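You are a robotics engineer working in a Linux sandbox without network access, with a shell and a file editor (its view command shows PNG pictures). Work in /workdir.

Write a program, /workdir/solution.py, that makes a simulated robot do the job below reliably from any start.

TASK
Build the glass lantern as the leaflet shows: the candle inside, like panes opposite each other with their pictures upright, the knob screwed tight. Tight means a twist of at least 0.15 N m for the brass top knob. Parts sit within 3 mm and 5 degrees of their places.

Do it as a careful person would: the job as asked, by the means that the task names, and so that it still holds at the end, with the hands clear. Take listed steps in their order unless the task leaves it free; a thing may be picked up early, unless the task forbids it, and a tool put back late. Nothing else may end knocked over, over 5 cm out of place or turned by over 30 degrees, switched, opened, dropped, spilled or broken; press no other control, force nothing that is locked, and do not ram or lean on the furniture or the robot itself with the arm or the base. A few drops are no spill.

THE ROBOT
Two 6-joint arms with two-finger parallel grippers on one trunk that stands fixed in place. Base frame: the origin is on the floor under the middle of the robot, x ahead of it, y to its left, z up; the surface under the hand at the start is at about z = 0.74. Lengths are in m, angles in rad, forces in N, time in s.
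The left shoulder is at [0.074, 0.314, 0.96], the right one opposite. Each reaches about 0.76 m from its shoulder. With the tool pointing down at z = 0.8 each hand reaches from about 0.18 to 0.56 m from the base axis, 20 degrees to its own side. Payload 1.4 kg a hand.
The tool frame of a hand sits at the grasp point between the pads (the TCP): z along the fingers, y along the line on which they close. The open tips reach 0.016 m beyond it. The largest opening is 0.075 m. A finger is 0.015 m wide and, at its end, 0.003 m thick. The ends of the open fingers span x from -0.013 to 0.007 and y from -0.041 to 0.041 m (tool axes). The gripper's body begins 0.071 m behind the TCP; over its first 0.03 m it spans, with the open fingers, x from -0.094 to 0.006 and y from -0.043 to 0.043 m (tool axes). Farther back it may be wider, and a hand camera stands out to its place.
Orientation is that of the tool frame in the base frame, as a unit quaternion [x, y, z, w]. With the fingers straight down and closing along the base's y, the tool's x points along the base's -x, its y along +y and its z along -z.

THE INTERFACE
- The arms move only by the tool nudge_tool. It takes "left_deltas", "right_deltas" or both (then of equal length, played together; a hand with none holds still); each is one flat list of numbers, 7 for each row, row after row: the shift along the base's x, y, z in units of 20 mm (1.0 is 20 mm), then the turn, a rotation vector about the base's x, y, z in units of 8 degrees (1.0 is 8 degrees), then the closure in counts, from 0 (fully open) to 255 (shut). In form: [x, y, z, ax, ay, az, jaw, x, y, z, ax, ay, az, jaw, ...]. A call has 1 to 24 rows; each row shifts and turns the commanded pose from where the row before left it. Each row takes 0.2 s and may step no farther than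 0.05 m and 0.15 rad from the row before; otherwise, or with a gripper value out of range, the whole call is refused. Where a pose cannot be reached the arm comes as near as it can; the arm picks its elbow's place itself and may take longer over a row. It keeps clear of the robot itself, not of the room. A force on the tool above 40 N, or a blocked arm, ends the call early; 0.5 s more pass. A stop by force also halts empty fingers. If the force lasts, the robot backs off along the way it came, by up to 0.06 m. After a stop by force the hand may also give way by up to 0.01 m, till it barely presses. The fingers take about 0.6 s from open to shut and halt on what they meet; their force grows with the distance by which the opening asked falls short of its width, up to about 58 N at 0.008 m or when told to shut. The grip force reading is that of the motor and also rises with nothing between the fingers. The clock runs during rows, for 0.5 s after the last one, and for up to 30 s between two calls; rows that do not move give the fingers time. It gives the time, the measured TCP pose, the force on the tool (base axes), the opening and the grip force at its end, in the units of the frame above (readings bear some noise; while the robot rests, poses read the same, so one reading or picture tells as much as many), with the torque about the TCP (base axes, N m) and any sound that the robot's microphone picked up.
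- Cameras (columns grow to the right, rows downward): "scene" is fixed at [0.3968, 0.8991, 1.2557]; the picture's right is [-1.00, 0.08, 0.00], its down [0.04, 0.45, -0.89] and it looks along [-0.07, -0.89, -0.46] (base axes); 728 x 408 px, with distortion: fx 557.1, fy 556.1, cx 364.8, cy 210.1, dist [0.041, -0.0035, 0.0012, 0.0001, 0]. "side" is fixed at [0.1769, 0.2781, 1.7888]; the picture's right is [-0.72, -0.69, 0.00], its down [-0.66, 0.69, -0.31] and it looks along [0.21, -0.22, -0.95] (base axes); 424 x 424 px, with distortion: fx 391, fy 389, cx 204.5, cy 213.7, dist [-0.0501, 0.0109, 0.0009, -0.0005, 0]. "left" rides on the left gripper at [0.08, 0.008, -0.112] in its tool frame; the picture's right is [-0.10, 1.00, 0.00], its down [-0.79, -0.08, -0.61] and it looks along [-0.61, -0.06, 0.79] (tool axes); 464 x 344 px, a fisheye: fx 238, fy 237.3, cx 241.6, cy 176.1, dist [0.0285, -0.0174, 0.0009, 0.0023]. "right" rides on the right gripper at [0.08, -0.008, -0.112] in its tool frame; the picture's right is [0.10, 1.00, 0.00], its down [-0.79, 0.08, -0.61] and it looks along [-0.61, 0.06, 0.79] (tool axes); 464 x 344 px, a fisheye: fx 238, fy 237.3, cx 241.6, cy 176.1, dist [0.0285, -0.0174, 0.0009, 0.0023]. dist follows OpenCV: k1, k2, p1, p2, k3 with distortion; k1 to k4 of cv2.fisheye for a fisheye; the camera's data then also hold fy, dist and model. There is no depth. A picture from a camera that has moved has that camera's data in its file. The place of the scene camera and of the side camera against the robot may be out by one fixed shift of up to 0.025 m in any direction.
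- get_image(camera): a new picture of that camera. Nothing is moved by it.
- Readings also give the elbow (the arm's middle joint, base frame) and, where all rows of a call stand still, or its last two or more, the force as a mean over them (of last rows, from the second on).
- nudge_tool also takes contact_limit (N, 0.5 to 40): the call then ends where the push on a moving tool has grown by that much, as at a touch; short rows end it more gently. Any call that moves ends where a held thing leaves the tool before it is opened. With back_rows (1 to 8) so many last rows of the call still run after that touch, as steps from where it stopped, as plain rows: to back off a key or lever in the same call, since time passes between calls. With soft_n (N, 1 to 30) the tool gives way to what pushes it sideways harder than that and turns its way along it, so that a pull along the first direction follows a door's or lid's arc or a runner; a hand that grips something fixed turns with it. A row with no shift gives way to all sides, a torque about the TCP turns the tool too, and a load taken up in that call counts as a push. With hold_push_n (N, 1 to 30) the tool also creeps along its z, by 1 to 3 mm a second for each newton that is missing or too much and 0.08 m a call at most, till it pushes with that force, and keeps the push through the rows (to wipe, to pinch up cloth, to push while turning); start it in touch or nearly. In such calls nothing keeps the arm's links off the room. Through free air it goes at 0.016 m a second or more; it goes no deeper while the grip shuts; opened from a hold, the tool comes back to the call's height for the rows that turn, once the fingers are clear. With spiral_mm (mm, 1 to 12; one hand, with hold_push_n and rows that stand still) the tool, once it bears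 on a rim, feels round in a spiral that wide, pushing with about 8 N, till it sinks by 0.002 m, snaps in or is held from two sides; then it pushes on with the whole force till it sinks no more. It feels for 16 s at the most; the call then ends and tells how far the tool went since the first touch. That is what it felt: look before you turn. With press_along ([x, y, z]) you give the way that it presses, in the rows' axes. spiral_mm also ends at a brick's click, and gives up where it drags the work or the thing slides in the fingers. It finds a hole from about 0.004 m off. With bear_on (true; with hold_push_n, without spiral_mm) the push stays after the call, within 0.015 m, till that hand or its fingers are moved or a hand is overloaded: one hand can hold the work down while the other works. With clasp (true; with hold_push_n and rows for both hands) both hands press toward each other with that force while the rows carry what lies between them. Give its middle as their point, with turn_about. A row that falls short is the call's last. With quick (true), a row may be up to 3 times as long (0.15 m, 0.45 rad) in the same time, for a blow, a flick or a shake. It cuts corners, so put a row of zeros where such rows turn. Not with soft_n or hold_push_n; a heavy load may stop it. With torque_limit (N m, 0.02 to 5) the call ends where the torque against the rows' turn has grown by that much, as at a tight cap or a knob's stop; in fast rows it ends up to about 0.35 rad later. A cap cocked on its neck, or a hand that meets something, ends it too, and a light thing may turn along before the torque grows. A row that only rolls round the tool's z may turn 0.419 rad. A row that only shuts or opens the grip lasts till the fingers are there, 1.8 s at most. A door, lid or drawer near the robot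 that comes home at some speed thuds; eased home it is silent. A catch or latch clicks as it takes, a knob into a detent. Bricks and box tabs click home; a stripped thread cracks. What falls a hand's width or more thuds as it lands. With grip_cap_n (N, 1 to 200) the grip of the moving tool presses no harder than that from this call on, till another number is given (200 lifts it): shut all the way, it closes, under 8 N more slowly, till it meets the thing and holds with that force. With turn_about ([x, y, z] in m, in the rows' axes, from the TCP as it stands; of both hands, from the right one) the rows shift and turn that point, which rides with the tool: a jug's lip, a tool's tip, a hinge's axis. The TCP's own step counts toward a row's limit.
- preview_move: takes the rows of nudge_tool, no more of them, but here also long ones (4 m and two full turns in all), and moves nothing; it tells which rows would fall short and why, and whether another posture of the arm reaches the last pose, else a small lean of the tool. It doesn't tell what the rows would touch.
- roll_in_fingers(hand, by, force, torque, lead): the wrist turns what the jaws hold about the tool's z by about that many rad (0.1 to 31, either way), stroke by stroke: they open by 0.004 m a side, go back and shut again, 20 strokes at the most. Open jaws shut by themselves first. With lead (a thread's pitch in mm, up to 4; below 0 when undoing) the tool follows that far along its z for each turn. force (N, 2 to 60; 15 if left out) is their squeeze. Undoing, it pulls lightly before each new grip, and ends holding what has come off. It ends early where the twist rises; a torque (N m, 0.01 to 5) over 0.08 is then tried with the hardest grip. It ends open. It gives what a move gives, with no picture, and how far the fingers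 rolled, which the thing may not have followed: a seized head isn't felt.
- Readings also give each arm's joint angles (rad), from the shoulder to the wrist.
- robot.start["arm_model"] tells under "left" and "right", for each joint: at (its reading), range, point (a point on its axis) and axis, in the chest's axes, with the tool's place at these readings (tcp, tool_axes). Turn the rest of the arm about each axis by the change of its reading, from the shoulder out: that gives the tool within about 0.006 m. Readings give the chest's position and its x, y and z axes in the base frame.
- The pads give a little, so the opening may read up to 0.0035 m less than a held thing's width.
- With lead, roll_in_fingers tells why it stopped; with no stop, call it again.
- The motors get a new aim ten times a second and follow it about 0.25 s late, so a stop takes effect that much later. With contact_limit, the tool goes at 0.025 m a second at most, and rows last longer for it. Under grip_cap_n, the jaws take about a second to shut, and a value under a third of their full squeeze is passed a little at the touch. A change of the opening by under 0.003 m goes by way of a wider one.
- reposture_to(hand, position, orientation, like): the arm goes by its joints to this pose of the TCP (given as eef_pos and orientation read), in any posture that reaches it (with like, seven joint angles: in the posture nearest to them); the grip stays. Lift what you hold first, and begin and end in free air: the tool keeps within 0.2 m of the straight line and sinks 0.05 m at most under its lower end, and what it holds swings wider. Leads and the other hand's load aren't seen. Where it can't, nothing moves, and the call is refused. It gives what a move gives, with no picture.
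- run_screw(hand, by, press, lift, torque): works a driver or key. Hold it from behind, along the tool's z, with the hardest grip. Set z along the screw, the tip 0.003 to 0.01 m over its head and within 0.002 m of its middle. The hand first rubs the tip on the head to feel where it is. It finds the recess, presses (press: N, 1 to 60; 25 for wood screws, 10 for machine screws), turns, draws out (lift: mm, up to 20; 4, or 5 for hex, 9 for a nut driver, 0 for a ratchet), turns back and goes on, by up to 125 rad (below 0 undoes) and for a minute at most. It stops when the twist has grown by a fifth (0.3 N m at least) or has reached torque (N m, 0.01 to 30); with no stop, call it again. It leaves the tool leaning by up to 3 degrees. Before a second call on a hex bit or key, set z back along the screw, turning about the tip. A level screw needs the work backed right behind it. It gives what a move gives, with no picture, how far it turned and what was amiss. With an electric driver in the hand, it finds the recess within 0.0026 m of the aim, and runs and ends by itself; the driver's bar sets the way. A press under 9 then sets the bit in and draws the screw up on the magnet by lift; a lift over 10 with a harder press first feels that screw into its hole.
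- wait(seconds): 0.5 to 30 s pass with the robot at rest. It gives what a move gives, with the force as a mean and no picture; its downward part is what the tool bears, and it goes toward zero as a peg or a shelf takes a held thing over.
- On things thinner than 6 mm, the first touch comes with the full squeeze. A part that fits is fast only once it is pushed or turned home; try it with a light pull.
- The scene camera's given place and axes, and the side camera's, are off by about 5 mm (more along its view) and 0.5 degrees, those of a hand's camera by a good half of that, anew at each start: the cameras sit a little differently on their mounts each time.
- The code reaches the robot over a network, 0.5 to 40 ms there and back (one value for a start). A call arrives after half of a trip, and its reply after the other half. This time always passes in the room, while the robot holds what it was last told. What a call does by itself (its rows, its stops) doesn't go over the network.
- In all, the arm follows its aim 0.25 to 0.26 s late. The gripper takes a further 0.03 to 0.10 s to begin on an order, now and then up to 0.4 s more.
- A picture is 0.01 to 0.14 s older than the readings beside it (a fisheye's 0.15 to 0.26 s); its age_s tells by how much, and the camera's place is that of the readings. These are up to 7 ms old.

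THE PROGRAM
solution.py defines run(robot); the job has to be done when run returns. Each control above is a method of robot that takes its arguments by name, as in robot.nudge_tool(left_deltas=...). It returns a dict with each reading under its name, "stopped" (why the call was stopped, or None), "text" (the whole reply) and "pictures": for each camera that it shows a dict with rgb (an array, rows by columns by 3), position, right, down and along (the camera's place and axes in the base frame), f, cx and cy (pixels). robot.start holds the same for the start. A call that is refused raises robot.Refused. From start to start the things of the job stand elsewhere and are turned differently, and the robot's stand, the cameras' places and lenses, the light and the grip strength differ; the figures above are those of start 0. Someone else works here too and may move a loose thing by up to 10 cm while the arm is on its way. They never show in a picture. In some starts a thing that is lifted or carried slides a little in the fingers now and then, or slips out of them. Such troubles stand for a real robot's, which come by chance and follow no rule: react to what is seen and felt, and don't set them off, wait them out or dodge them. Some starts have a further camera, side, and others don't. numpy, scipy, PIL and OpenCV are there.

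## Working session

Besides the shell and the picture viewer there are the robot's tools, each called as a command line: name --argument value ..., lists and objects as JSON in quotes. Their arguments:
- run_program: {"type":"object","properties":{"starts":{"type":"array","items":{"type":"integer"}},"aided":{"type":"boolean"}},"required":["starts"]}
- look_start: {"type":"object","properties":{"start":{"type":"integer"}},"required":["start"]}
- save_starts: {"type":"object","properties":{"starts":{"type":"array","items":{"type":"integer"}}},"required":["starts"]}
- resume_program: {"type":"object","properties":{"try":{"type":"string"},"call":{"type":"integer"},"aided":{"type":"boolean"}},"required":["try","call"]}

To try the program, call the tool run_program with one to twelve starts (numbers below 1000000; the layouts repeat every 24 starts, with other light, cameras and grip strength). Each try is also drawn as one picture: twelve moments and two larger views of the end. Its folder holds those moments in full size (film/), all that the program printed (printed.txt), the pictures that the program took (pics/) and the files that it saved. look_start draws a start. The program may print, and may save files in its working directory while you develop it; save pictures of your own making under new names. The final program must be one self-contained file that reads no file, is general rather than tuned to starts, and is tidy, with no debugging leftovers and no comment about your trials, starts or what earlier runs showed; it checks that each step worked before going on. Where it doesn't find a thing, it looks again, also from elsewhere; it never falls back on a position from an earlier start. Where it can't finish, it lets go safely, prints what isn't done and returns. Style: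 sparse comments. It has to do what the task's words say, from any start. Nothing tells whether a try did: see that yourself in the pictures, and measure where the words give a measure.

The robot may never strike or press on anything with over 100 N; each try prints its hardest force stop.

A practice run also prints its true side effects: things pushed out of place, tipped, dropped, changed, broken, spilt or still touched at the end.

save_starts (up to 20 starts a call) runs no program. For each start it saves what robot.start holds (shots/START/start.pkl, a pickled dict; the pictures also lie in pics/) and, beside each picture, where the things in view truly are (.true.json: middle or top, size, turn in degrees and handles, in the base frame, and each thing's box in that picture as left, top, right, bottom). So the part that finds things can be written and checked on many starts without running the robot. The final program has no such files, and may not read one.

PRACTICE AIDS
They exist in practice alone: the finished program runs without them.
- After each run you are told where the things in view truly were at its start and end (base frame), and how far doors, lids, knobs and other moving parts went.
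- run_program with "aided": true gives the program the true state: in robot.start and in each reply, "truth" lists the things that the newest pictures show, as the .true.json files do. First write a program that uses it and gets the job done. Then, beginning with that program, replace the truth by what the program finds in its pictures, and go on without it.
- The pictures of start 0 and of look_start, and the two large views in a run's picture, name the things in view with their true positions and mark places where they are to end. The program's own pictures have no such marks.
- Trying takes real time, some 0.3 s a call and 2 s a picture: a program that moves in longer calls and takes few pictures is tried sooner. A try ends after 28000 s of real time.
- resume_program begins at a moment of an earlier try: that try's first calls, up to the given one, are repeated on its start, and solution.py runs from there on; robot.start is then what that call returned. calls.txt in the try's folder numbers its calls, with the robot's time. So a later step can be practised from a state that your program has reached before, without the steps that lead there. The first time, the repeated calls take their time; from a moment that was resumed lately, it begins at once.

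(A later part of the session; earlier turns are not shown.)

```bash
cd /workdir; cat src/i_fit.py
```

```text
# ---------------------------------------------------------------- fitting parts in

POST_SEATS = [S @ shift(0.05, 0.05, 0.026) for S in turns(4)]
PANE_SEATS = [S @ shift(0, 0.05, 0.026) for S in turns(4)]
CUP_SEAT, CANDLE_SEAT, ROOF_SEAT, COWL_SEAT, KNOB_SEAT = (up(z) for z in (0.014, 0.0175, 0.146, 0.178, 0.194))
THREAD, PITCH = 0.006, 0.001
TIGHT = 0.23  # N m beyond the running friction, well over the 0.15 asked for
Work = collections.namedtuple('Work', 'match quality parts drift debug')


class Fitter(Hands):
    """Lowering a held part into its seat, steered by what the cameras see of both."""

    work_match = 1

    def seated(self):
        return [thing for thing in self.things if thing.seat is not None]

    def set_plinth(self, T):
        self.plinth.pose = T
        for thing in self.seated():
            thing.pose = T @ thing.seat @ thing.play

    def supports(self, thing, seat):
        """The loose parts of the lantern into or onto which this one goes."""
        if thing.name in ('pane', 'roof'):
            return [post for post in self.seated() if post.name == 'post' and norm((post.seat - seat)[:2, 3]) < 0.08]
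        return [self.roof] if thing.name in ('cowl', 'knob') else []

    def target(self, thing, seat):
        """The seat's pose, shifted and turned as the tops of its supports stand."""
        supports = self.supports(thing, seat)
        if not supports:
            return self.plinth.pose @ seat
        due, found = (np.array([apply(inv(seat) @ part.seat @ (part.play if loose else np.eye(4)), part.shape.bounds[1] * Z)
                                for part in supports]) for loose in (False, True))
        turn = np.cross(due, found - due)[:, 2].sum() / ((due[:, :2] ** 2).sum() + 1e-4)
        return self.plinth.pose @ seat @ pose(rz(turn), (found - due).mean(0) * [1, 1, 0])

    def fit_work(self, views, reach, seed=np.eye(4)):
        """One fit of the lantern and its loose parts; a second view may be out of line with the first."""
        was, centre = self.plinth.pose, self.plinth.middle + 0.1 * Z
        base = Link(blend(was, up(TABLE - was[2, 3]) @ levelled(was), 0.2), [0.002, 0.002, 7e-4, 0.004, 0.004, 0.015], seed @ was)
        parts = {self.plinth: [base]}
        for thing in self.seated():
            if thing.name in ('post', 'roof'):
                parts[thing] = [base, Link(thing.seat @ blend(thing.play, np.eye(4), 0.2), [4e-4, 4e-4, 2e-4, 0.004, 0.004, 0.02])]
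        if self.roof in parts and self.cowl.seat is not None:
            parts[self.cowl] = parts[self.roof] + [Link(inv(self.roof.seat) @ self.cowl.seat, [3e-4] * 2 + [1e-4] * 4)]
        drift = [Link(shift(*centre), [0.002] * 3 + [0.008] * 3), Link(shift(*-centre))]
        sights = [(view, thing.shape, drift * (view is not views[0]) + parts[thing], self.others(thing)) for view in views for thing in parts]
        matches, counts = (values.reshape(len(views), -1) for values in adjust(sights, reach)[:2])
        quality = dict(zip(parts, ((matches * counts).sum(0) + 5) / (counts.sum(0) + 10)))
        return Work((matches * counts).sum() / (counts.sum() + 10), quality, parts, drift[0].pose @ drift[1].pose, (sights, matches, counts))

    def sight_work(self, views, fresh=False):
        """Corrects the lantern's pose by the pictures, from several starts if need be; gives how well its parts show."""
        work = self.fit_work(views, 4)
        if fresh or work.match < 0.85 * self.work_match:
            starts = [(8, np.eye(4))] + [(5, shift(*0.005 * S[:3, 0])) for S in turns(6 * (work.match < 0.7))]
            best = max((self.fit_work(views, *start) for start in starts), key=lambda work: work.match)
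            work = best if best.match > work.match + 0.02 else work
            self.work_match = work.match
        self.debug = work.debug
        if max(work.quality[self.plinth], work.quality.get(self.roof, 0)) < 0.45:
            self.plinth.lose('is not where it was')
        for thing, links in list(work.parts.items())[1:]:
            if work.quality[thing] > 0.4:
                thing.play = functools.reduce(np.matmul, [link.pose for link in links[1:]], inv(thing.seat))
        self.set_plinth(work.parts[self.plinth][0].pose)
        for view in views[1:]:
            view.place(inv(work.drift))
        return work.quality

    def watch(self, holder, seat):
        """Brings the free hand to where it sees the held part and its supports from the side."""
        arm, thing = holder.other, holder.held
        lowest, hover = holder.solve(self.plinth.pose @ seat @ inv(holder.grip)), holder.q
        across, hand = holder.tool()[:3, 1], Hand(FULL_OPENING)
        worth = (lambda way: 1) if thing is self.roof else (lambda way: abs(way @ across))
        arm.jaw, places = FULL_OPENING, self.viewpoints(arm, self.supports(thing, seat) + [thing], (0.24, 0.28, 0.33), (10, 22, 34), worth)
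        places = (T for T in places if min([self.clearance(arm, arm.solve(T), hand, alone=False) for holder.q in (lowest, hover)]) > 0.015)
        for T in itertools.islice(places, 5):
            with contextlib.suppress(Trouble):
                return self.travel(arm, T, alone=False)
        raise Trouble('the %s cannot be watched' % thing.name)

    def offset(self, arm, seat, first=False, fresh=False):
        """Looks at the held part and the lantern; gives how the part lies against its seat."""
        thing = arm.held
        views = [arm.look()] + [arm.other.look() for _ in range(thing.name in WATCHED)]
        quality = self.sight_work(views, first)
        for support in self.supports(thing, seat):
            if quality[support] < 0.3 and filling(views, support.shape, support.pose, others=self.others(support))[0] < 0.35:
                support.lose('has moved')
        if self.sight_held(arm, views, fresh).match < 0.4 and fresh:
            raise Trouble('the %s does not show in the fingers' % thing.name)
        return untwist(inv(self.target(thing, seat)) @ thing.pose)

    def over(self, arm, seat, place):
        """The tool pose that holds the part at a place relative to its seat."""
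        return self.target(arm.held, seat) @ shift(*place) @ inv(arm.grip)

    def align(self, arm, seat, aside):
        """Brings the held part just above its entry, set aside along the line of sight, where the pictures tell least."""
        watched, height = arm.held.name in WATCHED, HOLDS[arm.held.name].entry + 0.005
        self.offset(arm, seat, True, watched)
        miss = aside * unit((inv(self.target(arm.held, seat)) @ arm.tool())[:3, 0] * [1, 1, 0])
        for k in range(4):
            arm.settle(self.over(arm, seat, miss + height * Z), 8e-4, arm.grip[:3, 3])
            off = self.offset(arm, seat, False, watched)
            if norm(off[:2] - miss[:2]) < 0.001 + 1e-4 * k and norm(off[3:]) < 0.012 + 0.003 * k:
                break
        return miss

    def lower(self, arm, seat, miss, attempt):
        """Lowers the held part by stages; tells whether it went home."""
        entry = HOLDS[arm.held.name].entry
        levels = [entry - depth for depth in (0.007, 0.018, 0.07, 0.105) if entry > depth] + [-0.005]
        for level in levels:
            if level < entry - 0.04:  # near their feet the posts cannot give way
                arm.slide(self.plinth.pose @ seat @ up(level) @ inv(arm.grip), 0.004, level < 0, contact_limit=16)
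            else:
                arm.slide(self.over(arm, seat, miss + level * Z), 0.002 if level > entry - 0.02 else 0.004, level != levels[0], contact_limit=16)
            if arm.held is self.knob:
                return self.caught(arm)
            off = self.offset(arm, seat)
            if off[2] < 0.015 < entry - 0.04:  # drawn out again, a pane could take a post along
                return True
            if not -0.0035 < off[2] < max(level + 0.0065, min(0.005, 0.6 * entry + 4e-4 * attempt)) or norm(off[3:5]) > 0.06:
                return False
        return True

    def insert(self, arm, seat):
        """Takes the held part to its seat; tells whether it went home."""
        thing, entry = arm.held, HOLDS[arm.held.name].entry
        self.travel(arm, self.over(arm, seat, (entry + HOVER) * Z))
        if thing.name in WATCHED:
            self.watch(arm, seat)
        for attempt, aside in enumerate((0, 0, 0.0012, -0.0012, 0.002, -0.002)):
            miss, home = self.align(arm, seat, aside), False
            try:
                home = self.lower(arm, seat, miss, attempt)
            finally:
                if arm.held and not home:
                    rise = entry + 0.008 - (inv(self.target(thing, seat)) @ arm.tool(arm.goal) @ arm.grip)[2, 3]
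                    arm.slide(shift(*rise * self.plinth.pose[:3, 2]) @ arm.tool(arm.goal), 0.004, loaded=True)
            if home:
                return True
        return False

    def misfit(self, thing, seat, views):
        """How the part lies against a seat, or None if it does not show there."""
        self.sight_work(views)
        due, views = self.target(thing, seat), views[-1:] if thing.name == 'pane' else views
        fit = Fit(views, thing.shape, due, [0.002] * 3 + [0.02] * 3, 5, self.others(thing))
        if fit.match > 0.4 and fit.count:
            return untwist(inv(due) @ fit.pose)
        return np.zeros(6) if thing.name == 'pane' and filling(views, thing.shape, due, others=self.others(thing))[0] > 0.5 else None

    def sits(self, thing, seat, views=()):
        """Whether a part that no hand holds sits in a seat: by these views, or else as seen from two sides."""
        slack = THREAD * Z * (thing is self.knob)
        if norm((self.plinth.pose @ seat - thing.pose)[:3, 3]) > 0.01 or self.holder(thing):
            return False
        for again in (False, True):
            views = self.look_at(self.nearest_arm(thing), [thing], 0.2, 2) if again else views
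            off = self.misfit(thing, seat, views) if views else None
            if off is not None and norm((abs(off[:3]) - slack).clip(0)) < 0.0025 + 5e-4 * again and norm(off[3:5]) < rad(4 + again):
                return True
        return False

    def leaning_pane(self):
        """A seated pane that has tipped over in the sockets' play, together with its posts, if there is one."""
        def match(pane, angle):
            tipped = self.plinth.pose @ pane.seat @ pose(rx(angle)) @ inv(pane.seat)
            fits = [Fit(views, POST, tipped @ post.seat, [0.001, 0.001, 5e-4, 0.006, 0.006, 0.02], 4, self.others(post))
                    for post in self.supports(pane, pane.seat)]
            return sum(fit.match * fit.count for fit in fits) / (sum(fit.count for fit in fits) + 10)

        views = self.look_at(self.right if self.left.held else self.left, self.posts, 0.24, 2)
        if not views:
            return None
        self.sight_work(views, True)
        gains = {pane: max(match(pane, angle) for angle in (-0.1, -0.07, 0.07, 0.1)) - match(pane, 0) for pane in self.panes if pane.done}
        return max(gains, key=gains.get) if max(gains.values()) > 0.05 else None

    def true_walls(self):
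        """Sets leaning walls upright by closing the fingers loosely around their panes."""
        for _ in range(3 * any(pane.done for pane in self.panes)):
            pane = self.leaning_pane()
            plan = pane and self.plan(pane, pane.pose, 0, arms=[arm for arm in self.arms if not arm.held])
            if not plan:
                return
            arm, tool, distance = plan.arm, self.plinth.pose @ aligned(pane.seat, inv(self.plinth.pose) @ plan.start, 2) @ plan.grasp, HOLDS['pane'].approach
            arm.jaw = 0.045
            self.travel(arm, back(tool, distance))
            self.close_in(arm, tool, distance)
            for opening in (0.025, 0.012, 0.005):
                arm.set_jaw(opening)
            self.let_go(arm, 0.015)

    # ---- the knob

    def caught(self, arm):
        """Whether the knob has taken the thread, so that the roof follows a light pull."""
        def heights():
            view = arm.look()
            roof = max((Fit([view], ROOF, self.roof.pose, [0.002] * 3 + [0.01] * 3, 4, self.others(self.roof), up(z) @ self.roof.pose)
                        for z in (0, 0.003)), key=lambda fit: fit.match)
            return np.array([arm.tool()[2, 3], roof.pose[2, 3]])

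        down, low = arm.tool(arm.goal), heights()
        while (rise := arm.tool()[2, 3] - low[0]) < 0.0025 and arm.tool(arm.goal)[2, 3] < low[0] + 0.008:
            arm.slide(up(max(0.0015, low[0] + 0.002 - arm.tool(arm.goal)[2, 3])) @ arm.tool(arm.goal), 0.003, loaded=True)
        follows = (heights() - low)[1] > 0.5 * rise
        if follows:
            arm.slide(down, 0.003, loaded=True)
        return follows

    def screw(self):
        """Runs the knob down its thread stroke by stroke and tightens it."""
        knob, grasp = self.knob, grasps(self.knob, 0)[0]

        def at(angle):
            return self.target(knob, knob.seat) @ pose(rz(-angle), -5e-4 * Z) @ grasp

        def turn(a, b, step, **options):
            return arm.follow([arm.solve(at(angle)) for angle in np.linspace(a, b, int(abs(b - a) / step) + 2)[1:]], True, **options)

        def nearest():
            return min(np.linspace(first, last, 100), key=lambda angle: norm(arm.solve(at(angle)) - arm.q))

        arm = self.holder(knob)
        if arm is None:
            arm, knob.seat = max(itertools.product(self.arms, [knob.seat @ S for S in turns(12)]),
                                 key=lambda pair: leeway(pair[0].solve(back(self.plinth.pose @ pair[1] @ grasp, 0.02))))
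        first, last = (max([0] + list(itertools.takewhile(lambda a: leeway(arm.solve(at(way * a))) > 0.06, np.arange(0.1, 4, 0.1)))) * way
                       for way in (-1, 1))
        gripping, arm.held, running = arm.held is knob, None, []
        if not gripping:
            arm.jaw = jaws_for(knob, 0.02)
            self.travel(arm, back(at(0), HOLDS['knob'].approach))
            self.sight_work([arm.look()], True)
            self.close_in(arm, at(0), 0.02)
        for _ in range(int(2 * np.pi * THREAD / PITCH * 1.6 / max(last - first, 1)) + 2):
            free = not gripping or turn(nearest(), last, 0.08, rest=0, torque_limit=0.12)
            running += [arm.torque[2]] * (free and gripping)
            arm.set_jaw(jaws_for(knob, 0.014))
            turn(nearest(), first, 0.14)
            arm.settle(at(first))
            off = self.misfit(knob, knob.seat, [arm.look()])
            if off is None:
                self.let_go(arm, FULL_OPENING)
                knob.lose('does not show between the fingers')
            knob.seat = knob.seat @ up(off[2])
            home, gripping, twists = not free and knob.seat[2, 3] < KNOB_SEAT[2, 3] + 0.0018, True, [0]
            arm.settle(at(first))
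            arm.set_jaw(0, grip_cap_n=50 if home else 20)
            for angle in np.arange(first, min(last, first + 1.2), 0.04) if home else ():
                turn(angle, angle + 0.04, 0.04, rest=3)
                twists.append(arm.torque[2] - np.median(running or [0.05]))
                if np.mean(twists[-2:]) > TIGHT:
                    return self.let_go(arm, jaws_for(knob, 0.02))
        self.let_go(arm, FULL_OPENING)
        raise Trouble('the knob does not come tight')
```

```bash
cd /workdir; cat src/j_job.py; cat dev/trace.py dev/mk.sh dev/lg.sh dev/sm.sh
```

```text
# ---------------------------------------------------------------- the job

YAWS = rad(np.arange(0, 90, 15))


class Builder(Fitter):
    def reach(self, arm, thing, T, pitches):
        """How easily the arm brings the thing down to T, obstacles aside."""
        rise = max(HOLDS[thing.name].entry + HOVER, HOLDS[thing.name].approach)
        return max(min(leeway(arm.solve(up(h) @ T @ S @ grasps(thing, pitch)[0])) for h in (0, rise)) - abs(pitch) / 400
                   for pitch in pitches for S in turns(min(4, thing.shape.folds)))

    def stroke(self, x, y):
        """How far a hand could turn above the knob of a lantern that stood here."""
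        above, grasp = shift(x, y, TABLE + THREAD + HOLDS['knob'].approach) @ KNOB_SEAT, grasps(self.knob, 0)[0]
        runs = (itertools.groupby(2 * [leeway(arm.solve(above @ S @ grasp)) > 0.04 for S in turns(18)]) for arm in self.arms)
        return max(sum(run) for _, run in itertools.chain(*runs)) * np.pi / 9

    def in_way(self, thing, site):
        """How far the thing keeps from the plinth's edge, were the plinth at the site."""
        outline = apply(inv(site) @ thing.pose, thing.shape.rind)[:, :2]
        return abs(outline).max(1).min() - 0.07

    def sites(self):
        """Places for the lantern with room around them and within easy reach, the best first."""
        found, small, stroke = [], [self.cup, self.candle, self.cowl, self.knob], functools.cache(self.stroke)
        for x, y, yaw in itertools.product(np.arange(0.25, 0.44, 0.015), np.arange(-0.09, 0.22, 0.015), YAWS):
            T = pose(rz(yaw), [x, y, TABLE])
            room = min(0.03, apply(T, PLINTH.hull)[:, 0].min() - self.depth[0] + 0.015, self.in_way(self.roof, T))
            room = min([room] + [self.in_way(board, T) for board in self.boards if room > 0.008])
            if room > 0.008 and stroke(x, y):
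                ease = min(self.reach(self.left, self.panes[0], T @ seat, (0, -20, -40)) for seat in PANE_SEATS)
                ease = min(ease, self.reach(self.right, self.roof, T @ ROOF_SEAT, (0, -20, 20)), 0.2) + 0.05 * min(stroke(x, y), 3)
                crowd = [thing for thing in small if self.in_way(thing, T) < 0.022]
                ease += 0.15 * np.sin(2 * yaw)  # set corner first, all walls face the watching hand
                found.append((ease + 2 * room - 0.03 * len(crowd) - 0.03 * norm((T - self.plinth.pose)[:3, 3]), crowd, T))
        return sorted(found, key=lambda item: -item[0])

    def spots(self, thing, site):
        """Free level places for a part, those that both arms reach best first."""
        found, radius = [], 0.07 if thing.shape is POST else thing.shape.bounds[1][0]
        for x, y in itertools.product(np.arange(self.depth[0] + radius + 0.025, 0.56, 0.02), np.arange(-0.45, 0.3, 0.02)):
            place = np.array([x, y, TABLE + 0.011])
            rack, board = (board.distance(place - 0.005 * Z)[0] for board in self.boards)
            inside = (self.boards[1].shape.bounds[1] - abs(apply(inv(self.boards[1].pose), place)))[:2].min()
            room = min(other.distance(place + 0.008 * Z)[0] for other in self.things + self.fixtures[1:] if other is not thing)
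            room = min(room, rack, abs(apply(inv(site), place)[:2]).max() - 0.09, board + 0.01 if inside < 0 else inside + 0.02) - radius
            if room > 0.022:
                cost = max(np.hypot(x - 0.06, y - 0.3), np.hypot(x - 0.06, y + 0.3)) - min(room, 0.05)
                found.append((cost, shift(x, y, TABLE + 0.012 * (inside > 0))))
        return [T for _, T in sorted(found, key=lambda item: item[0])]

    def fetch(self, thing, goal, rise, pitches=PITCHES):
        """Picks the thing up with a grasp that suits the goal too, or returns None if there is no such grasp."""
        for arm in self.arms:
            if arm.held not in (None, thing):
                self.set_down(arm, arm.plan.start)
        for _ in range(5):
            if arm := self.holder(thing):
                askew = thing.shape.folds > 4 and norm(untwist(arm.grip @ arm.plan.grasp) * [1, 1, 1, 0.05, 0.05, 0.05]) > 0.007
                grasp = up(0.003) @ inv(arm.grip) if askew else arm.plan.grasp
                end = self.best_turn(arm, thing, goal, jaws_for(thing, 0.016), grasp, rise)[1]
                return None if end is None else arm.plan._replace(end=end)
            plan = self.plan(thing, goal, rise, pitches)
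            if plan is None:
                return None
            self.pick(thing, plan)
        raise Trouble('the %s keeps moving' % thing.name)

    def stage(self, thing, site, suits=lambda: True):
        """Moves the thing to a free spot: one that suits, or else one from which more can be done."""
        def stands_up():
            return suits() or thing.shape.folds > 4 and self.plan(thing, spots[0], LIFT)

        spots = [T for T in self.spots(thing, site) if norm((T - thing.pose)[:3, 3]) > 0.05]
        spots = spots[:20] + spots[20::max(1, len(spots) // 40)]
        upright = thing.shape.folds > 4 and bool(self.holder(thing) or self.plan(thing, thing.pose, LIFT))
        rounds = [(spots, PITCHES, suits), (spots, PITCHES, lambda: True)] * upright
        if lean(thing.pose) > 1:
            rounds.append(([T @ S @ lying(thing.shape) for T in spots[::3] for S in turns(8)], ACROSS, stands_up))
        for goals, pitches, good in rounds:
            for T in goals:
                thing.pose, was = T, thing.pose
                worthwhile, thing.pose = good(), was
                plan = worthwhile and self.fetch(thing, T, LIFT, pitches)
                if plan:
                    return self.set_down(plan.arm, plan.end)
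        raise Trouble('there is no way to carry the %s' % thing.name)

    def place_plinth(self):
        """Clears a site and moves the plinth there; both arms then take their bearings on it."""
        sites, options = self.sites(), []
        for yaw in YAWS:
            for worth, crowd, site in [option for option in sites if abs(heading(option[2]) - yaw) < 0.01][:4]:
                if self.plan(self.plinth, site, LIFT):
                    options.append((worth - 0.02 * self.choose_sides(site)[0], crowd, site))
                    break
        if not options:
            raise Trouble('there is no place for the lantern')
        _, crowd, site = max(options, key=lambda option: option[0])
        for thing in crowd:
            self.stage(thing, site)
        plan = self.fetch(self.plinth, site, LIFT)
        if plan is None:
            raise Trouble('there is no way to carry the plinth')
        self.set_down(plan.arm, plan.end)
        for view in self.look_at(self.left, [self.plinth], 0.26, 3) + self.look_at(self.right, [self.plinth], 0.26, 2):
            view.place()
            fit = search([view], PLINTH, [self.plinth.pose], 0.01, [0.01] * 3 + [0.05] * 3, self.others(self.plinth))
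            if fit.match > 0.75:
                self.calibration.add(view, self.plinth, fit)
        self.sides, self.placed = self.choose_sides(self.plinth.pose)[1], True

    def bring(self, thing, seat):
        """Picks the part up for its seat, by way of free spots where one grasp will not do."""
        pitches = (0,) if thing is self.knob else PITCHES + (60, -60, 70, -70) * (thing.shape is POST)
        task = thing, self.plinth.pose @ seat, HOLDS[thing.name].entry + HOVER, pitches
        for _ in range(4):
            plan = self.fetch(*task)
            if plan:
                return plan
            self.stage(thing, self.plinth.pose, lambda: self.plan(*task))
        raise Trouble('there is no way to carry the %s' % thing.name)

    def fit_in(self, thing, seat):
        seat = aligned(seat, inv(self.plinth.pose) @ thing.pose, thing.shape.folds)
        if not self.sits(thing, seat):
            if thing.name in ('pane', 'roof'):
                self.true_walls()
            thing.seat, plan = None, self.bring(thing, seat)
            arm, seat = plan.arm, aligned(seat, inv(self.plinth.pose) @ plan.end, thing.shape.folds)
            if not self.insert(arm, seat):
                if thing.shape.folds > 4:
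                    self.stage(thing, self.plinth.pose)
                raise Trouble('the %s would not go in' % thing.name)
            if thing is not self.knob:
                self.let_go(arm, jaws_for(thing, 0.012))
                thing.pose = self.plinth.pose @ seat
                if not self.sits(thing, seat, [arm.look()] + [arm.other.look() for _ in range(thing.name in WATCHED)]):
                    thing.lose('does not sit in its place')
        thing.seat, thing.pose = seat, self.plinth.pose @ seat
        if thing is self.knob:
            self.screw()
        thing.done = True

    def choose_sides(self, site):
        """The cost and the seats of the easiest way to set the panes: like ones opposite, the one nearer the watching hand last."""
        def cost(order):
            hiding = sum((site @ PANE_SEATS[k])[1, 3] - site[1, 3] for i, k in enumerate(order) if (k + 2) % 4 in order[:i])
            return sum(plans[i][k].cost if plans[i][k] else 100 for i, k in enumerate(order)) + 10 * hiding

        things, self.things = self.things, []
        plans = [[self.plan(pane, site @ seat, HOLDS['pane'].entry + HOVER) for seat in PANE_SEATS] for pane in self.panes]
        self.things = things
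        best = min((order for order in itertools.permutations(range(4))
                    if len({(pane.shape, k % 2) for pane, k in zip(self.panes, order)}) == 2), key=cost)
        return cost(best), [PANE_SEATS[k] for k in best]

    def agenda(self):
        """The leaflet's steps, in their order, each until it is done: what it is called and how it goes."""
        while not self.surveyed:
            yield 'finding the parts', self.survey
        while not self.placed:
            yield 'the plinth', self.place_plinth
        parts = [(self.cup, CUP_SEAT), (self.candle, CANDLE_SEAT), *zip(self.posts, POST_SEATS), *zip(self.panes, self.sides),
                 (self.roof, ROOF_SEAT), (self.cowl, COWL_SEAT), (self.knob, KNOB_SEAT @ up(THREAD))]
        while todo := [(thing, seat) for thing, seat in parts if not thing.done]:
            yield 'the ' + todo[0][0].name, functools.partial(self.fit_in, *todo[0])

    def attempt(self, step):
        """Looks for whatever has gone astray, then takes the step."""
        self.disengage()
        for thing in self.things:
            if thing.lost:
                self.find(thing)
                self.set_plinth(self.plinth.pose)
        step()

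    def build(self):
        """Works through the agenda; returns what could not be done, if anything."""
        failures = collections.Counter()
        for name, step in self.agenda():
            try:
                self.attempt(step)
            except (Trouble, self.robot.Refused) as trouble:
                failures.update([name, (name, str(trouble))])
                if failures[name] > 7 or failures[name, str(trouble)] > 3:
                    return '%s and all steps after it, as %s' % (name, trouble)
                print('Trying again: %s.' % trouble)

    def withdraw(self):
        """Puts back whatever is still held and takes the hands away."""
        for arm in sorted(self.arms, key=lambda arm: arm.held is not None):
            try:
                self.disengage()
                if arm.held:
                    self.set_down(arm, arm.plan.start)
                self.park(arm)
            except (Trouble, self.robot.Refused) as trouble:
                print('The %s hand is not clear: %s.' % (arm.name, trouble))


def run(robot):
    builder = Builder(robot)
    undone = builder.build()
    builder.withdraw()
    print('Not done: %s.' % undone if undone else 'The lantern is built and its knob is tight.')


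# ================= dev only
import pickle,sys,os,time,glob,traceback,json
np.set_printoptions(precision=1,suppress=True,linewidth=220)
SHAPES={'plinth':PLINTH,'roof':ROOF,'post':POST,'rack':RACK,'board':BOARD,'pane0':PANES[0],'pane1':PANES[1],'cup':CUP,'candle':CANDLE,'cowl':COWL,'knob':KNOB}
TRUE={'lantern plinth':'plinth','lantern roof':'roof','pane board':'rack','roof board':'board','grooved post':'post','starfish pane':'pane','sand dollar pane':'pane','brass candle cup':'cup','stub candle':'candle','copper cowl':'cowl','brass top knob':'knob'}
CLASSES={c.__name__:c for c in(Thing,Arm,Calibration,View,Builder,Shape,Solid,Fit)}
def shape_name(s): return next((k for k,v in SHAPES.items() if v is s),None)
def _plan(*a): return Plan(*a)
def _new(n): return object.__new__(CLASSES[n])
class Pk(pickle.Pickler):
    def persistent_id(s,o):
        if isinstance(o,Rec): return 'robot'
        if isinstance(o,Shape) and shape_name(o): return 'S'+shape_name(o)
        if o is _new: return 'new'
        if o is _plan: return 'plan'
    def reducer_override(s,o):
        if type(o).__name__=='Plan': return _plan,tuple(o)
        if type(o).__name__ in CLASSES:
            d=o.__dict__
            if isinstance(o,View): d={k:v for k,v in d.items() if k in('arm','q','opening','call')}
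            return _new,(type(o).__name__,),d
        return NotImplemented
def restore(f,robot):
    u=pickle.Unpickler(open(f,'rb'));u.persistent_load=lambda i:robot if i=='robot' else _new if i=='new' else _plan if i=='plan' else SHAPES[i[1:]];return u.load()
class Rec:
    def __init__(s,robot): s._r=robot;s.start=robot.start;s.Refused=robot.Refused;s.n=0;s.last=robot.start;s.truth=[];s.moves=[]
    def __getattr__(s,n):
        f=getattr(s._r,n)
        def g(**k):
            r=f(**k);s.n+=1
            if n=='get_image': s.truth=r.get('truth') or []
            else:
                s.last=r;s.moves.append((s.n,n,k,{a:b for a,b in r.items() if a not in('pictures','truth')}))
                if r.get('stopped') or n!='nudge_tool' or any(w in r['text'] for w in('reach','sound','heard','click','thud')): log('  !!',n,r.get('stopped'),'|',' '.join(l for l in r['text'].split('\n') if not l.startswith(('left_','right_','chest','clock')))[:420])
            return r
        return g
R=None;LOG=None;VIEWS=[];DRAWN=[]
def log(*a): print('%d'%R.n,*a,file=LOG,flush=True)
def err(t):
    c=[x for x in R.truth if TRUE.get(x['name'])==t.name]
    if not c: return ''
    m=apply(t.pose,np.array([0,0,{'plinth':.013,'roof':.029,'candle':.0185}.get(t.name,t.shape.middle[2])]));x=min(c,key=lambda x:norm(m-x['centre']))
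    return 'err%s t%.0f/%d'%(nums((m-x['centre'])*1e3),np.degrees(lean(t.pose)),x['tilt'])
def nums(x): return '['+' '.join('%.1f'%v for v in x)+']'
def mm(T): x=untwist(T);return nums(x[:3]*1e3)+nums(np.degrees(x[3:]))
def terr(t):
    c=[x for x in R.truth if TRUE.get(x['name'])==t.name]
    if not c: return None,0
    m=apply(t.pose,np.array([0,0,{'plinth':.013,'roof':.029,'candle':.0185}.get(t.name,t.shape.middle[2])]));x=min(c,key=lambda x:norm(m-x['centre']));return (m-x['centre'])*1e3,x['tilt']
def rel(t):
    (a,k),(b,_)=terr(t),terr(B.plinth)
    return '' if a is None or b is None else 'rel%s t%d'%(nums((a-b)@(B.plinth.pose@SEAT)[:3,:3]),k)
def wrap(cls,name,after):
    f=getattr(cls,name,None)
    if f is None: return
    def g(s,*a,**k):
        t=time.process_time();r=f(s,*a,**k);after(s,r,time.process_time()-t,*a,**k);return r
    setattr(cls,name,g)
def drawn(v,t,T=None): DRAWN.append((v.call,shape_name(t.shape),inv(v.tool)@(t.pose if T is None else T)))
def w_look(s,v,dt):
    v.call=R.n;VIEWS.append(dict(call=R.n,side=s.side,q=v.q,opening=v.opening,errors=s.errors,mount=s.mount,tint=s.tint,truth=R.truth,held=s.held and s.held.name,grip=s.grip,tool=v.tool,other_hand=[x[1:] for x in v.other_hand],things=[(t.name,shape_name(t.shape),t.pose) for t in B.things+B.boards],pic=dict(f=v.focal[0],fy=v.focal[1],cx=v.centre[0],cy=v.centre[1],dist=v.dist[:-1][::-1])))
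wrap(Arm,'look',w_look)
_search=search
def search(*a,**k):
    global LASTFIT
    LASTFIT=_search(*a,**k);return LASTFIT
def w_resight(s,r,dt,t,views,*a,**k): views and drawn(views[-1],t,LASTFIT.pose);log('  resight',t.name,r,'m%.2f f%.2f n%d'%(LASTFIT.match,LASTFIT.fill,LASTFIT.count),err(t),'%.1fs'%dt)
wrap(Builder,'resight',w_resight)
def w_held(s,f,dt,arm,vs,*a,**k):
    t=arm.held;[drawn(v,t) for v in vs];g='m%d n%d g'%(f.match*100,f.count)+mm(inv(arm.grip)@pose(DOWN))
    if SEAT is None: log('  held',t.name,g,'op%.1f'%(arm.opening*1e3),err(t))
    else: log('  work',WORK,'off'+mm(inv(s.target(t,SEAT))@t.pose),rel(t),g)
wrap(Builder,'sight_held',w_held)
_work=Builder.sight_work
def sight_work(s,views,*a,**k):
    global WORK
    try: return _work(s,views,*a,**k)
    finally:
        sights,M,C=s.debug;del s.debug
        for v,sh,links,_ in sights: DRAWN.append((v.call,shape_name(sh),inv(v.tool)@functools.reduce(np.matmul,[l.pose for l in links[2*(v is not views[0]):]])))
        WORK=' | '.join(' '.join('%d'%(m*100) if c>15 else '-' for m,c in zip(*x)) for x in zip(M,C))
        if SEAT is None or s.plinth.lost: log('  work',WORK,err(s.plinth))
Builder.sight_work=sight_work
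SEAT=None;_insert=Builder.insert
def insert(s,arm,seat,*a,**k):
    global SEAT
    SEAT=seat;log(' insert',arm.held.name)
    try: r=_insert(s,arm,seat,*a,**k)
    finally: SEAT=None
    log(' inserted',arm.held and mm(inv(s.plinth.pose@seat)@arm.held.pose),'F',arm.force);SEAT=None;return r
Builder.insert=insert
def w_slide(s,r,dt,T,*a,**k):
    if SEAT is not None and s.held is not None and a and a[0]<.0045: log('    slide',mm(inv(B.plinth.pose@SEAT)@s.held.pose),'aim z %.1f'%((inv(B.plinth.pose@SEAT)@T@s.grip)[2,3]*1e3),'F',s.force)
wrap(Arm,'slide',w_slide)
_pick=Builder.pick
def pick(s,t,p): log(' pick',t.name,'%s cost %.2f pitch %.0f lean %s'%(p.arm.name,p.cost,np.degrees(np.arctan2(-p.grasp[0,2],-p.grasp[2,2])),p.lean));return _pick(s,t,p)
Builder.pick=pick
def w_misfit(s,r,dt,t,seat,views):
    for v in views: drawn(v,t,LASTF.pose)
    log('  misfit',t.name,'m%.2f n%d'%(LASTF.match,LASTF.count),mm(inv(s.target(t,seat))@LASTF.pose),'true',truerel(t,seat))
wrap(Builder,'misfit',w_misfit)
wrap(Builder,'leaning_pane',lambda s,r,dt:log('  leaning',r and s.panes.index(r),'%.1fs'%dt,'true',[x['tilt'] for x in R.truth if x['name']=='grooved post']))
wrap(Builder,'caught',lambda s,r,dt,a:log('  caught',r))
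def w_Fit(s,*a,**k):
    global LASTF
    LASTF=s
wrap(Fit,'__init__',w_Fit)
wrap(Builder,'locate',lambda s,r,dt,t,v:log('  locate',t.name,r,len(v),err(t),'%.1fs'%dt))
wrap(Builder,'set_down',lambda s,r,dt,a,g:log('  set down at',nums(g[:3,3]*1e3)))
def truerel(t,seat):
    c=[x for x in R.truth if TRUE.get(x['name'])==t.name];p=[x for x in R.truth if x['name']=='lantern plinth']
    if not c or not p: return ''
    m=apply(seat,np.array([0,0,{'roof':.029,'candle':.0185}.get(t.name,t.shape.middle[2])-.013]));m=B.plinth.pose[:3,:3]@m+p[0]['centre'];x=min(c,key=lambda x:norm(m-x['centre']));return nums((x['centre']-m)*1e3)+' t%d'%x['tilt']
def w_follow(s,r,dt,path,loaded=False,**k):
    if 'torque_limit' in k or k.get('rest')==3: log('    turn',r,len(path),'T %.2f'%s.torque[2])
wrap(Arm,'follow',w_follow)
_follow=Arm.follow
def follow(s,path,loaded=False,**k):
    q0,d0=s.q,s.drag;r=_follow(s,path,loaded,**k);FOLLOW.append((R.n,s.side,loaded,len(path),q0,d0,s.goal,s.aim,s.drag,s.q,s.force,bool(s.held)));return r
FOLLOW=[];Arm.follow=follow
wrap(Builder,'route',lambda s,r,dt,*a:(len(r)>1 or dt>1) and log('  route',len(r),'%.1fs'%dt))
wrap(Builder,'sites',lambda s,r,dt,*a,**k:log(' sites',len(r),[('%.2f'%x[0],[t.name for t in x[1]],mm(x[-1])) for x in r[:1]],'%.1fs'%dt))
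def patch(B):
    import copy
    B.left.other,B.right.other=B.right,B.left
    for t in B.things+B.boards+B.fixtures: t.__dict__.setdefault('play',np.eye(4));t.__dict__.setdefault('lost',False)
    for a in B.arms:
        a.__dict__.setdefault('sag',a.__dict__.get('bias'));a.__dict__.setdefault('drag',np.zeros(6));a.__dict__.setdefault('goal',a.q);a.__dict__.setdefault('swept',True);a.__dict__.setdefault('plan',None);a.__dict__.setdefault('engaged',False);a.__dict__.setdefault('sighted',None)
        if not hasattr(a,'lens'): a.lens=pickle.load(open('/workdir/runs/006_start32/log.pkl','rb'))[0][2]['pictures'][a.name]
def run(robot):
    global R,LOG,B
    cv2.setNumThreads(1);R=Rec(robot);LOG=open('log.txt','w');cfg=json.load(open('/workdir/dev/cfg.json'));first=0
    key=lambda r:np.r_[r['left_joint angles'],r['right_joint angles']]
    if robot.start['clock']>0:
        I=[pickle.load(open(f,'rb')) for f in glob.glob('/workdir/dev/states/*.idx')];i=min(I,key=lambda i:norm(i['key']-key(robot.start))+abs(i['clock']-robot.start['clock'])*1e-4)
        assert norm(i['key']-key(robot.start))<.02
        B=restore(i['file'],R);patch(B);R.n=i['call'];first=i['step'];log('RESUMED',i['file'],norm(i['key']-key(robot.start)))
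    else: B=Builder(R)
    k=-1
    def attempt(s,step):
        nonlocal k
        k=s.surveyed+s.placed+sum(t.done for t in s.things)
        if k>=cfg['until']: raise StopIteration
        t0=time.process_time();_attempt(s,step);k=s.surveyed+s.placed+sum(t.done for t in s.things)-1;f=os.path.abspath('state%d.pkl'%(k+1))
        Pk(open(f,'wb')).dump(B);call=R.moves[-1][0]
        pickle.dump(dict(file=f,key=key(R.last),clock=R.last['clock'],call=call,step=k+1),open('/workdir/dev/states/%s_%d.idx'%(os.path.basename(os.getcwd()),k+1),'wb'))
        log('STEP',k,'done; resume at call',call,'clock %.0f cpu %.0f'%(R.last['clock'],time.process_time()-t0))
        if k==0: log(*[t.name+' '+err(t)+' LOST'*t.lost+';' for t in B.things if t.name not in('post','pane')])
    _attempt=Builder.attempt;Builder.attempt=attempt
    try:
        if robot.start['clock']>0 and not hasattr(B,'placed'):
            B.surveyed,B.placed=True,first>1;B.sides=B.choose_sides(B.plinth.pose)[1]
            for t in B.things: t.done=t.seat is not None;t.arm=None
        r=B.build();B.withdraw();print('FAILED %d %s'%(k,r) if r else 'ended');log('END',r)
    except Exception as e:
        log(traceback.format_exc()[-900:]);print('FAILED',k,repr(e));Pk(open('statefail.pkl','wb')).dump(B)
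    finally: pickle.dump((VIEWS,DRAWN,R.moves),open('trace.pkl','wb'));pickle.dump(FOLLOW,open('follow.pkl','wb'))
_print=print
def print(*a,**k):
    _print(*a,**k)
    if not k and LOG is not None and LOG is not sys.stdout and str(a[0]).startswith('Trying'): log('TROUBLE',*a)
#!/bin/bash
# usage: mk.sh until [extra files]
cd /workdir; echo "{\"until\": ${1:-99}}" > dev/cfg.json; shift
cat src/*.py dev/trace.py "$@" > solution.py; python -m py_compile solution.py
#!/bin/bash
# usage: lg.sh RUN [grep -v pattern]
cat /workdir/runs/$1*/log.txt | grep -v -E "route |${2:-NOTHING}" | cut -c1-${W:-190}
#!/bin/bash
# usage: sm.sh first last : summary of runs
for d in /workdir/runs/*; do n=$(basename $d | cut -c1-3); if [ $((10#$n)) -ge $1 ] && [ $((10#$n)) -le ${2:-999} ]; then
echo "== $(basename $d) $(grep STEP $d/log.txt | awk '{printf "%s:%s ",$3,$8}')"; grep -E "TROUBLE|!!|Error|END [^N]" $d/log.txt | grep -v "torque grew" | sed 's/TROUBLE Trying again://; s/nudge_tool //' | cut -c1-${W:-130} | head -${N:-14}; fi; done
```

```bash
cd /workdir; dev/lg.sh 036_start56 | tail -32; echo; dev/lg.sh 036_start60 | tail -22
```

```text
238   resight post True m0.46 f0.85 n116 err[-10.4 1.5 -0.0] t1/0 0.1s
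238  pick post left cost 0.55 pitch -0 lean 0
240   resight post True m0.52 f0.75 n115 err[-8.7 0.1 -0.1] t0/0 0.1s
242   resight post True m0.75 f0.72 n170 err[1.7 -0.7 -0.1] t0/0 0.1s
242 TROUBLE Trying again: the post keeps moving.
242  pick post left cost 0.53 pitch -0 lean 0
244   resight post True m0.39 f0.82 n116 err[-11.0 2.0 -0.2] t0/0 0.1s
244  pick post left cost 0.53 pitch -0 lean 0
246   resight post True m0.52 f0.78 n116 err[-10.1 1.1 -0.2] t0/0 0.1s
248   resight post True m0.76 f0.71 n171 err[1.6 -0.9 -0.2] t0/0 0.1s
248  pick post left cost 0.53 pitch -0 lean 0
250   resight post True m0.43 f0.86 n116 err[-10.6 1.2 -0.3] t0/0 0.1s
250  pick post left cost 0.52 pitch -0 lean 0
252   resight post True m0.53 f0.78 n116 err[-10.3 2.4 -0.3] t0/0 0.1s
254   resight post True m0.85 f0.75 n116 err[1.2 1.2 -0.3] t0/0 0.1s
254  pick post left cost 0.52 pitch -0 lean 0
256   resight post True m0.40 f0.84 n116 err[-10.5 -0.1 -0.4] t0/0 0.1s
256 TROUBLE Trying again: the post keeps moving.
256  pick post left cost 0.52 pitch -0 lean 0
258   resight post True m0.51 f0.78 n116 err[-9.6 0.9 -0.4] t1/0 0.1s
260   resight post True m0.82 f0.74 n143 err[0.9 0.2 -0.3] t0/0 0.1s
260  pick post left cost 0.53 pitch -0 lean 0
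262   resight post True m0.46 f0.85 n116 err[-10.5 2.3 -0.4] t1/0 0.1s
262  pick post left cost 0.54 pitch -0 lean 0
264   resight post True m0.56 f0.81 n115 err[-10.3 1.0 -0.5] t0/0 0.1s
266   resight post True m0.77 f0.72 n167 err[2.6 -0.9 -0.4] t0/0 0.1s
266  pick post left cost 0.53 pitch -0 lean 0
268   resight post True m0.44 f0.80 n116 err[-9.5 -0.6 -0.5] t0/0 0.1s
268  pick post left cost 0.53 pitch -0 lean 0
270   resight post True m0.51 f0.76 n116 err[-9.1 1.2 -0.6] t0/0 0.0s
272   resight post True m0.80 f0.73 n157 err[1.5 1.3 -0.6] t0/0 0.1s
274 END the post and all steps after it, as the post keeps moving

259  pick post left cost 0.64 pitch -0 lean 0
261   resight post True m0.40 f0.76 n116 err[-10.4 1.6 -1.7] t1/0 0.0s
261  pick post left cost 0.63 pitch -0 lean 0
263   resight post True m0.41 f0.75 n116 err[-11.4 0.6 -1.7] t0/0 0.1s
265   resight post True m0.81 f0.68 n111 err[-0.4 -1.0 -1.7] t0/0 0.1s
265  pick post left cost 0.63 pitch -0 lean 0
267   resight post True m0.38 f0.77 n115 err[-11.2 2.1 -1.7] t0/0 0.1s
267 TROUBLE Trying again: the post keeps moving.
267  pick post left cost 0.62 pitch -0 lean 0
269   resight post True m0.48 f0.76 n111 err[-11.0 1.4 -1.8] t0/0 0.1s
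271   resight post True m0.78 f0.74 n164 err[-0.3 -0.9 -1.7] t0/0 0.1s
271  pick post left cost 0.63 pitch -0 lean 0
273   resight post True m0.40 f0.78 n115 err[-10.4 1.7 -1.8] t1/0 0.1s
273  pick post left cost 0.64 pitch -0 lean 0
275   resight post True m0.54 f0.70 n116 err[-6.0 0.5 -1.8] t0/0 0.1s
277   resight post True m0.76 f0.71 n170 err[0.4 -0.2 -1.8] t0/0 0.1s
277  pick post left cost 0.63 pitch -0 lean 0
279   resight post True m0.37 f0.79 n115 err[-11.2 2.3 -1.8] t0/0 0.0s
279  pick post left cost 0.62 pitch -0 lean 0
281   resight post True m0.42 f0.72 n111 err[-11.0 1.8 -1.9] t0/0 0.0s
283   resight post True m0.79 f0.72 n111 err[0.2 0.7 -1.8] t0/0 0.0s
285 END the post and all steps after it, as the post keeps moving
```

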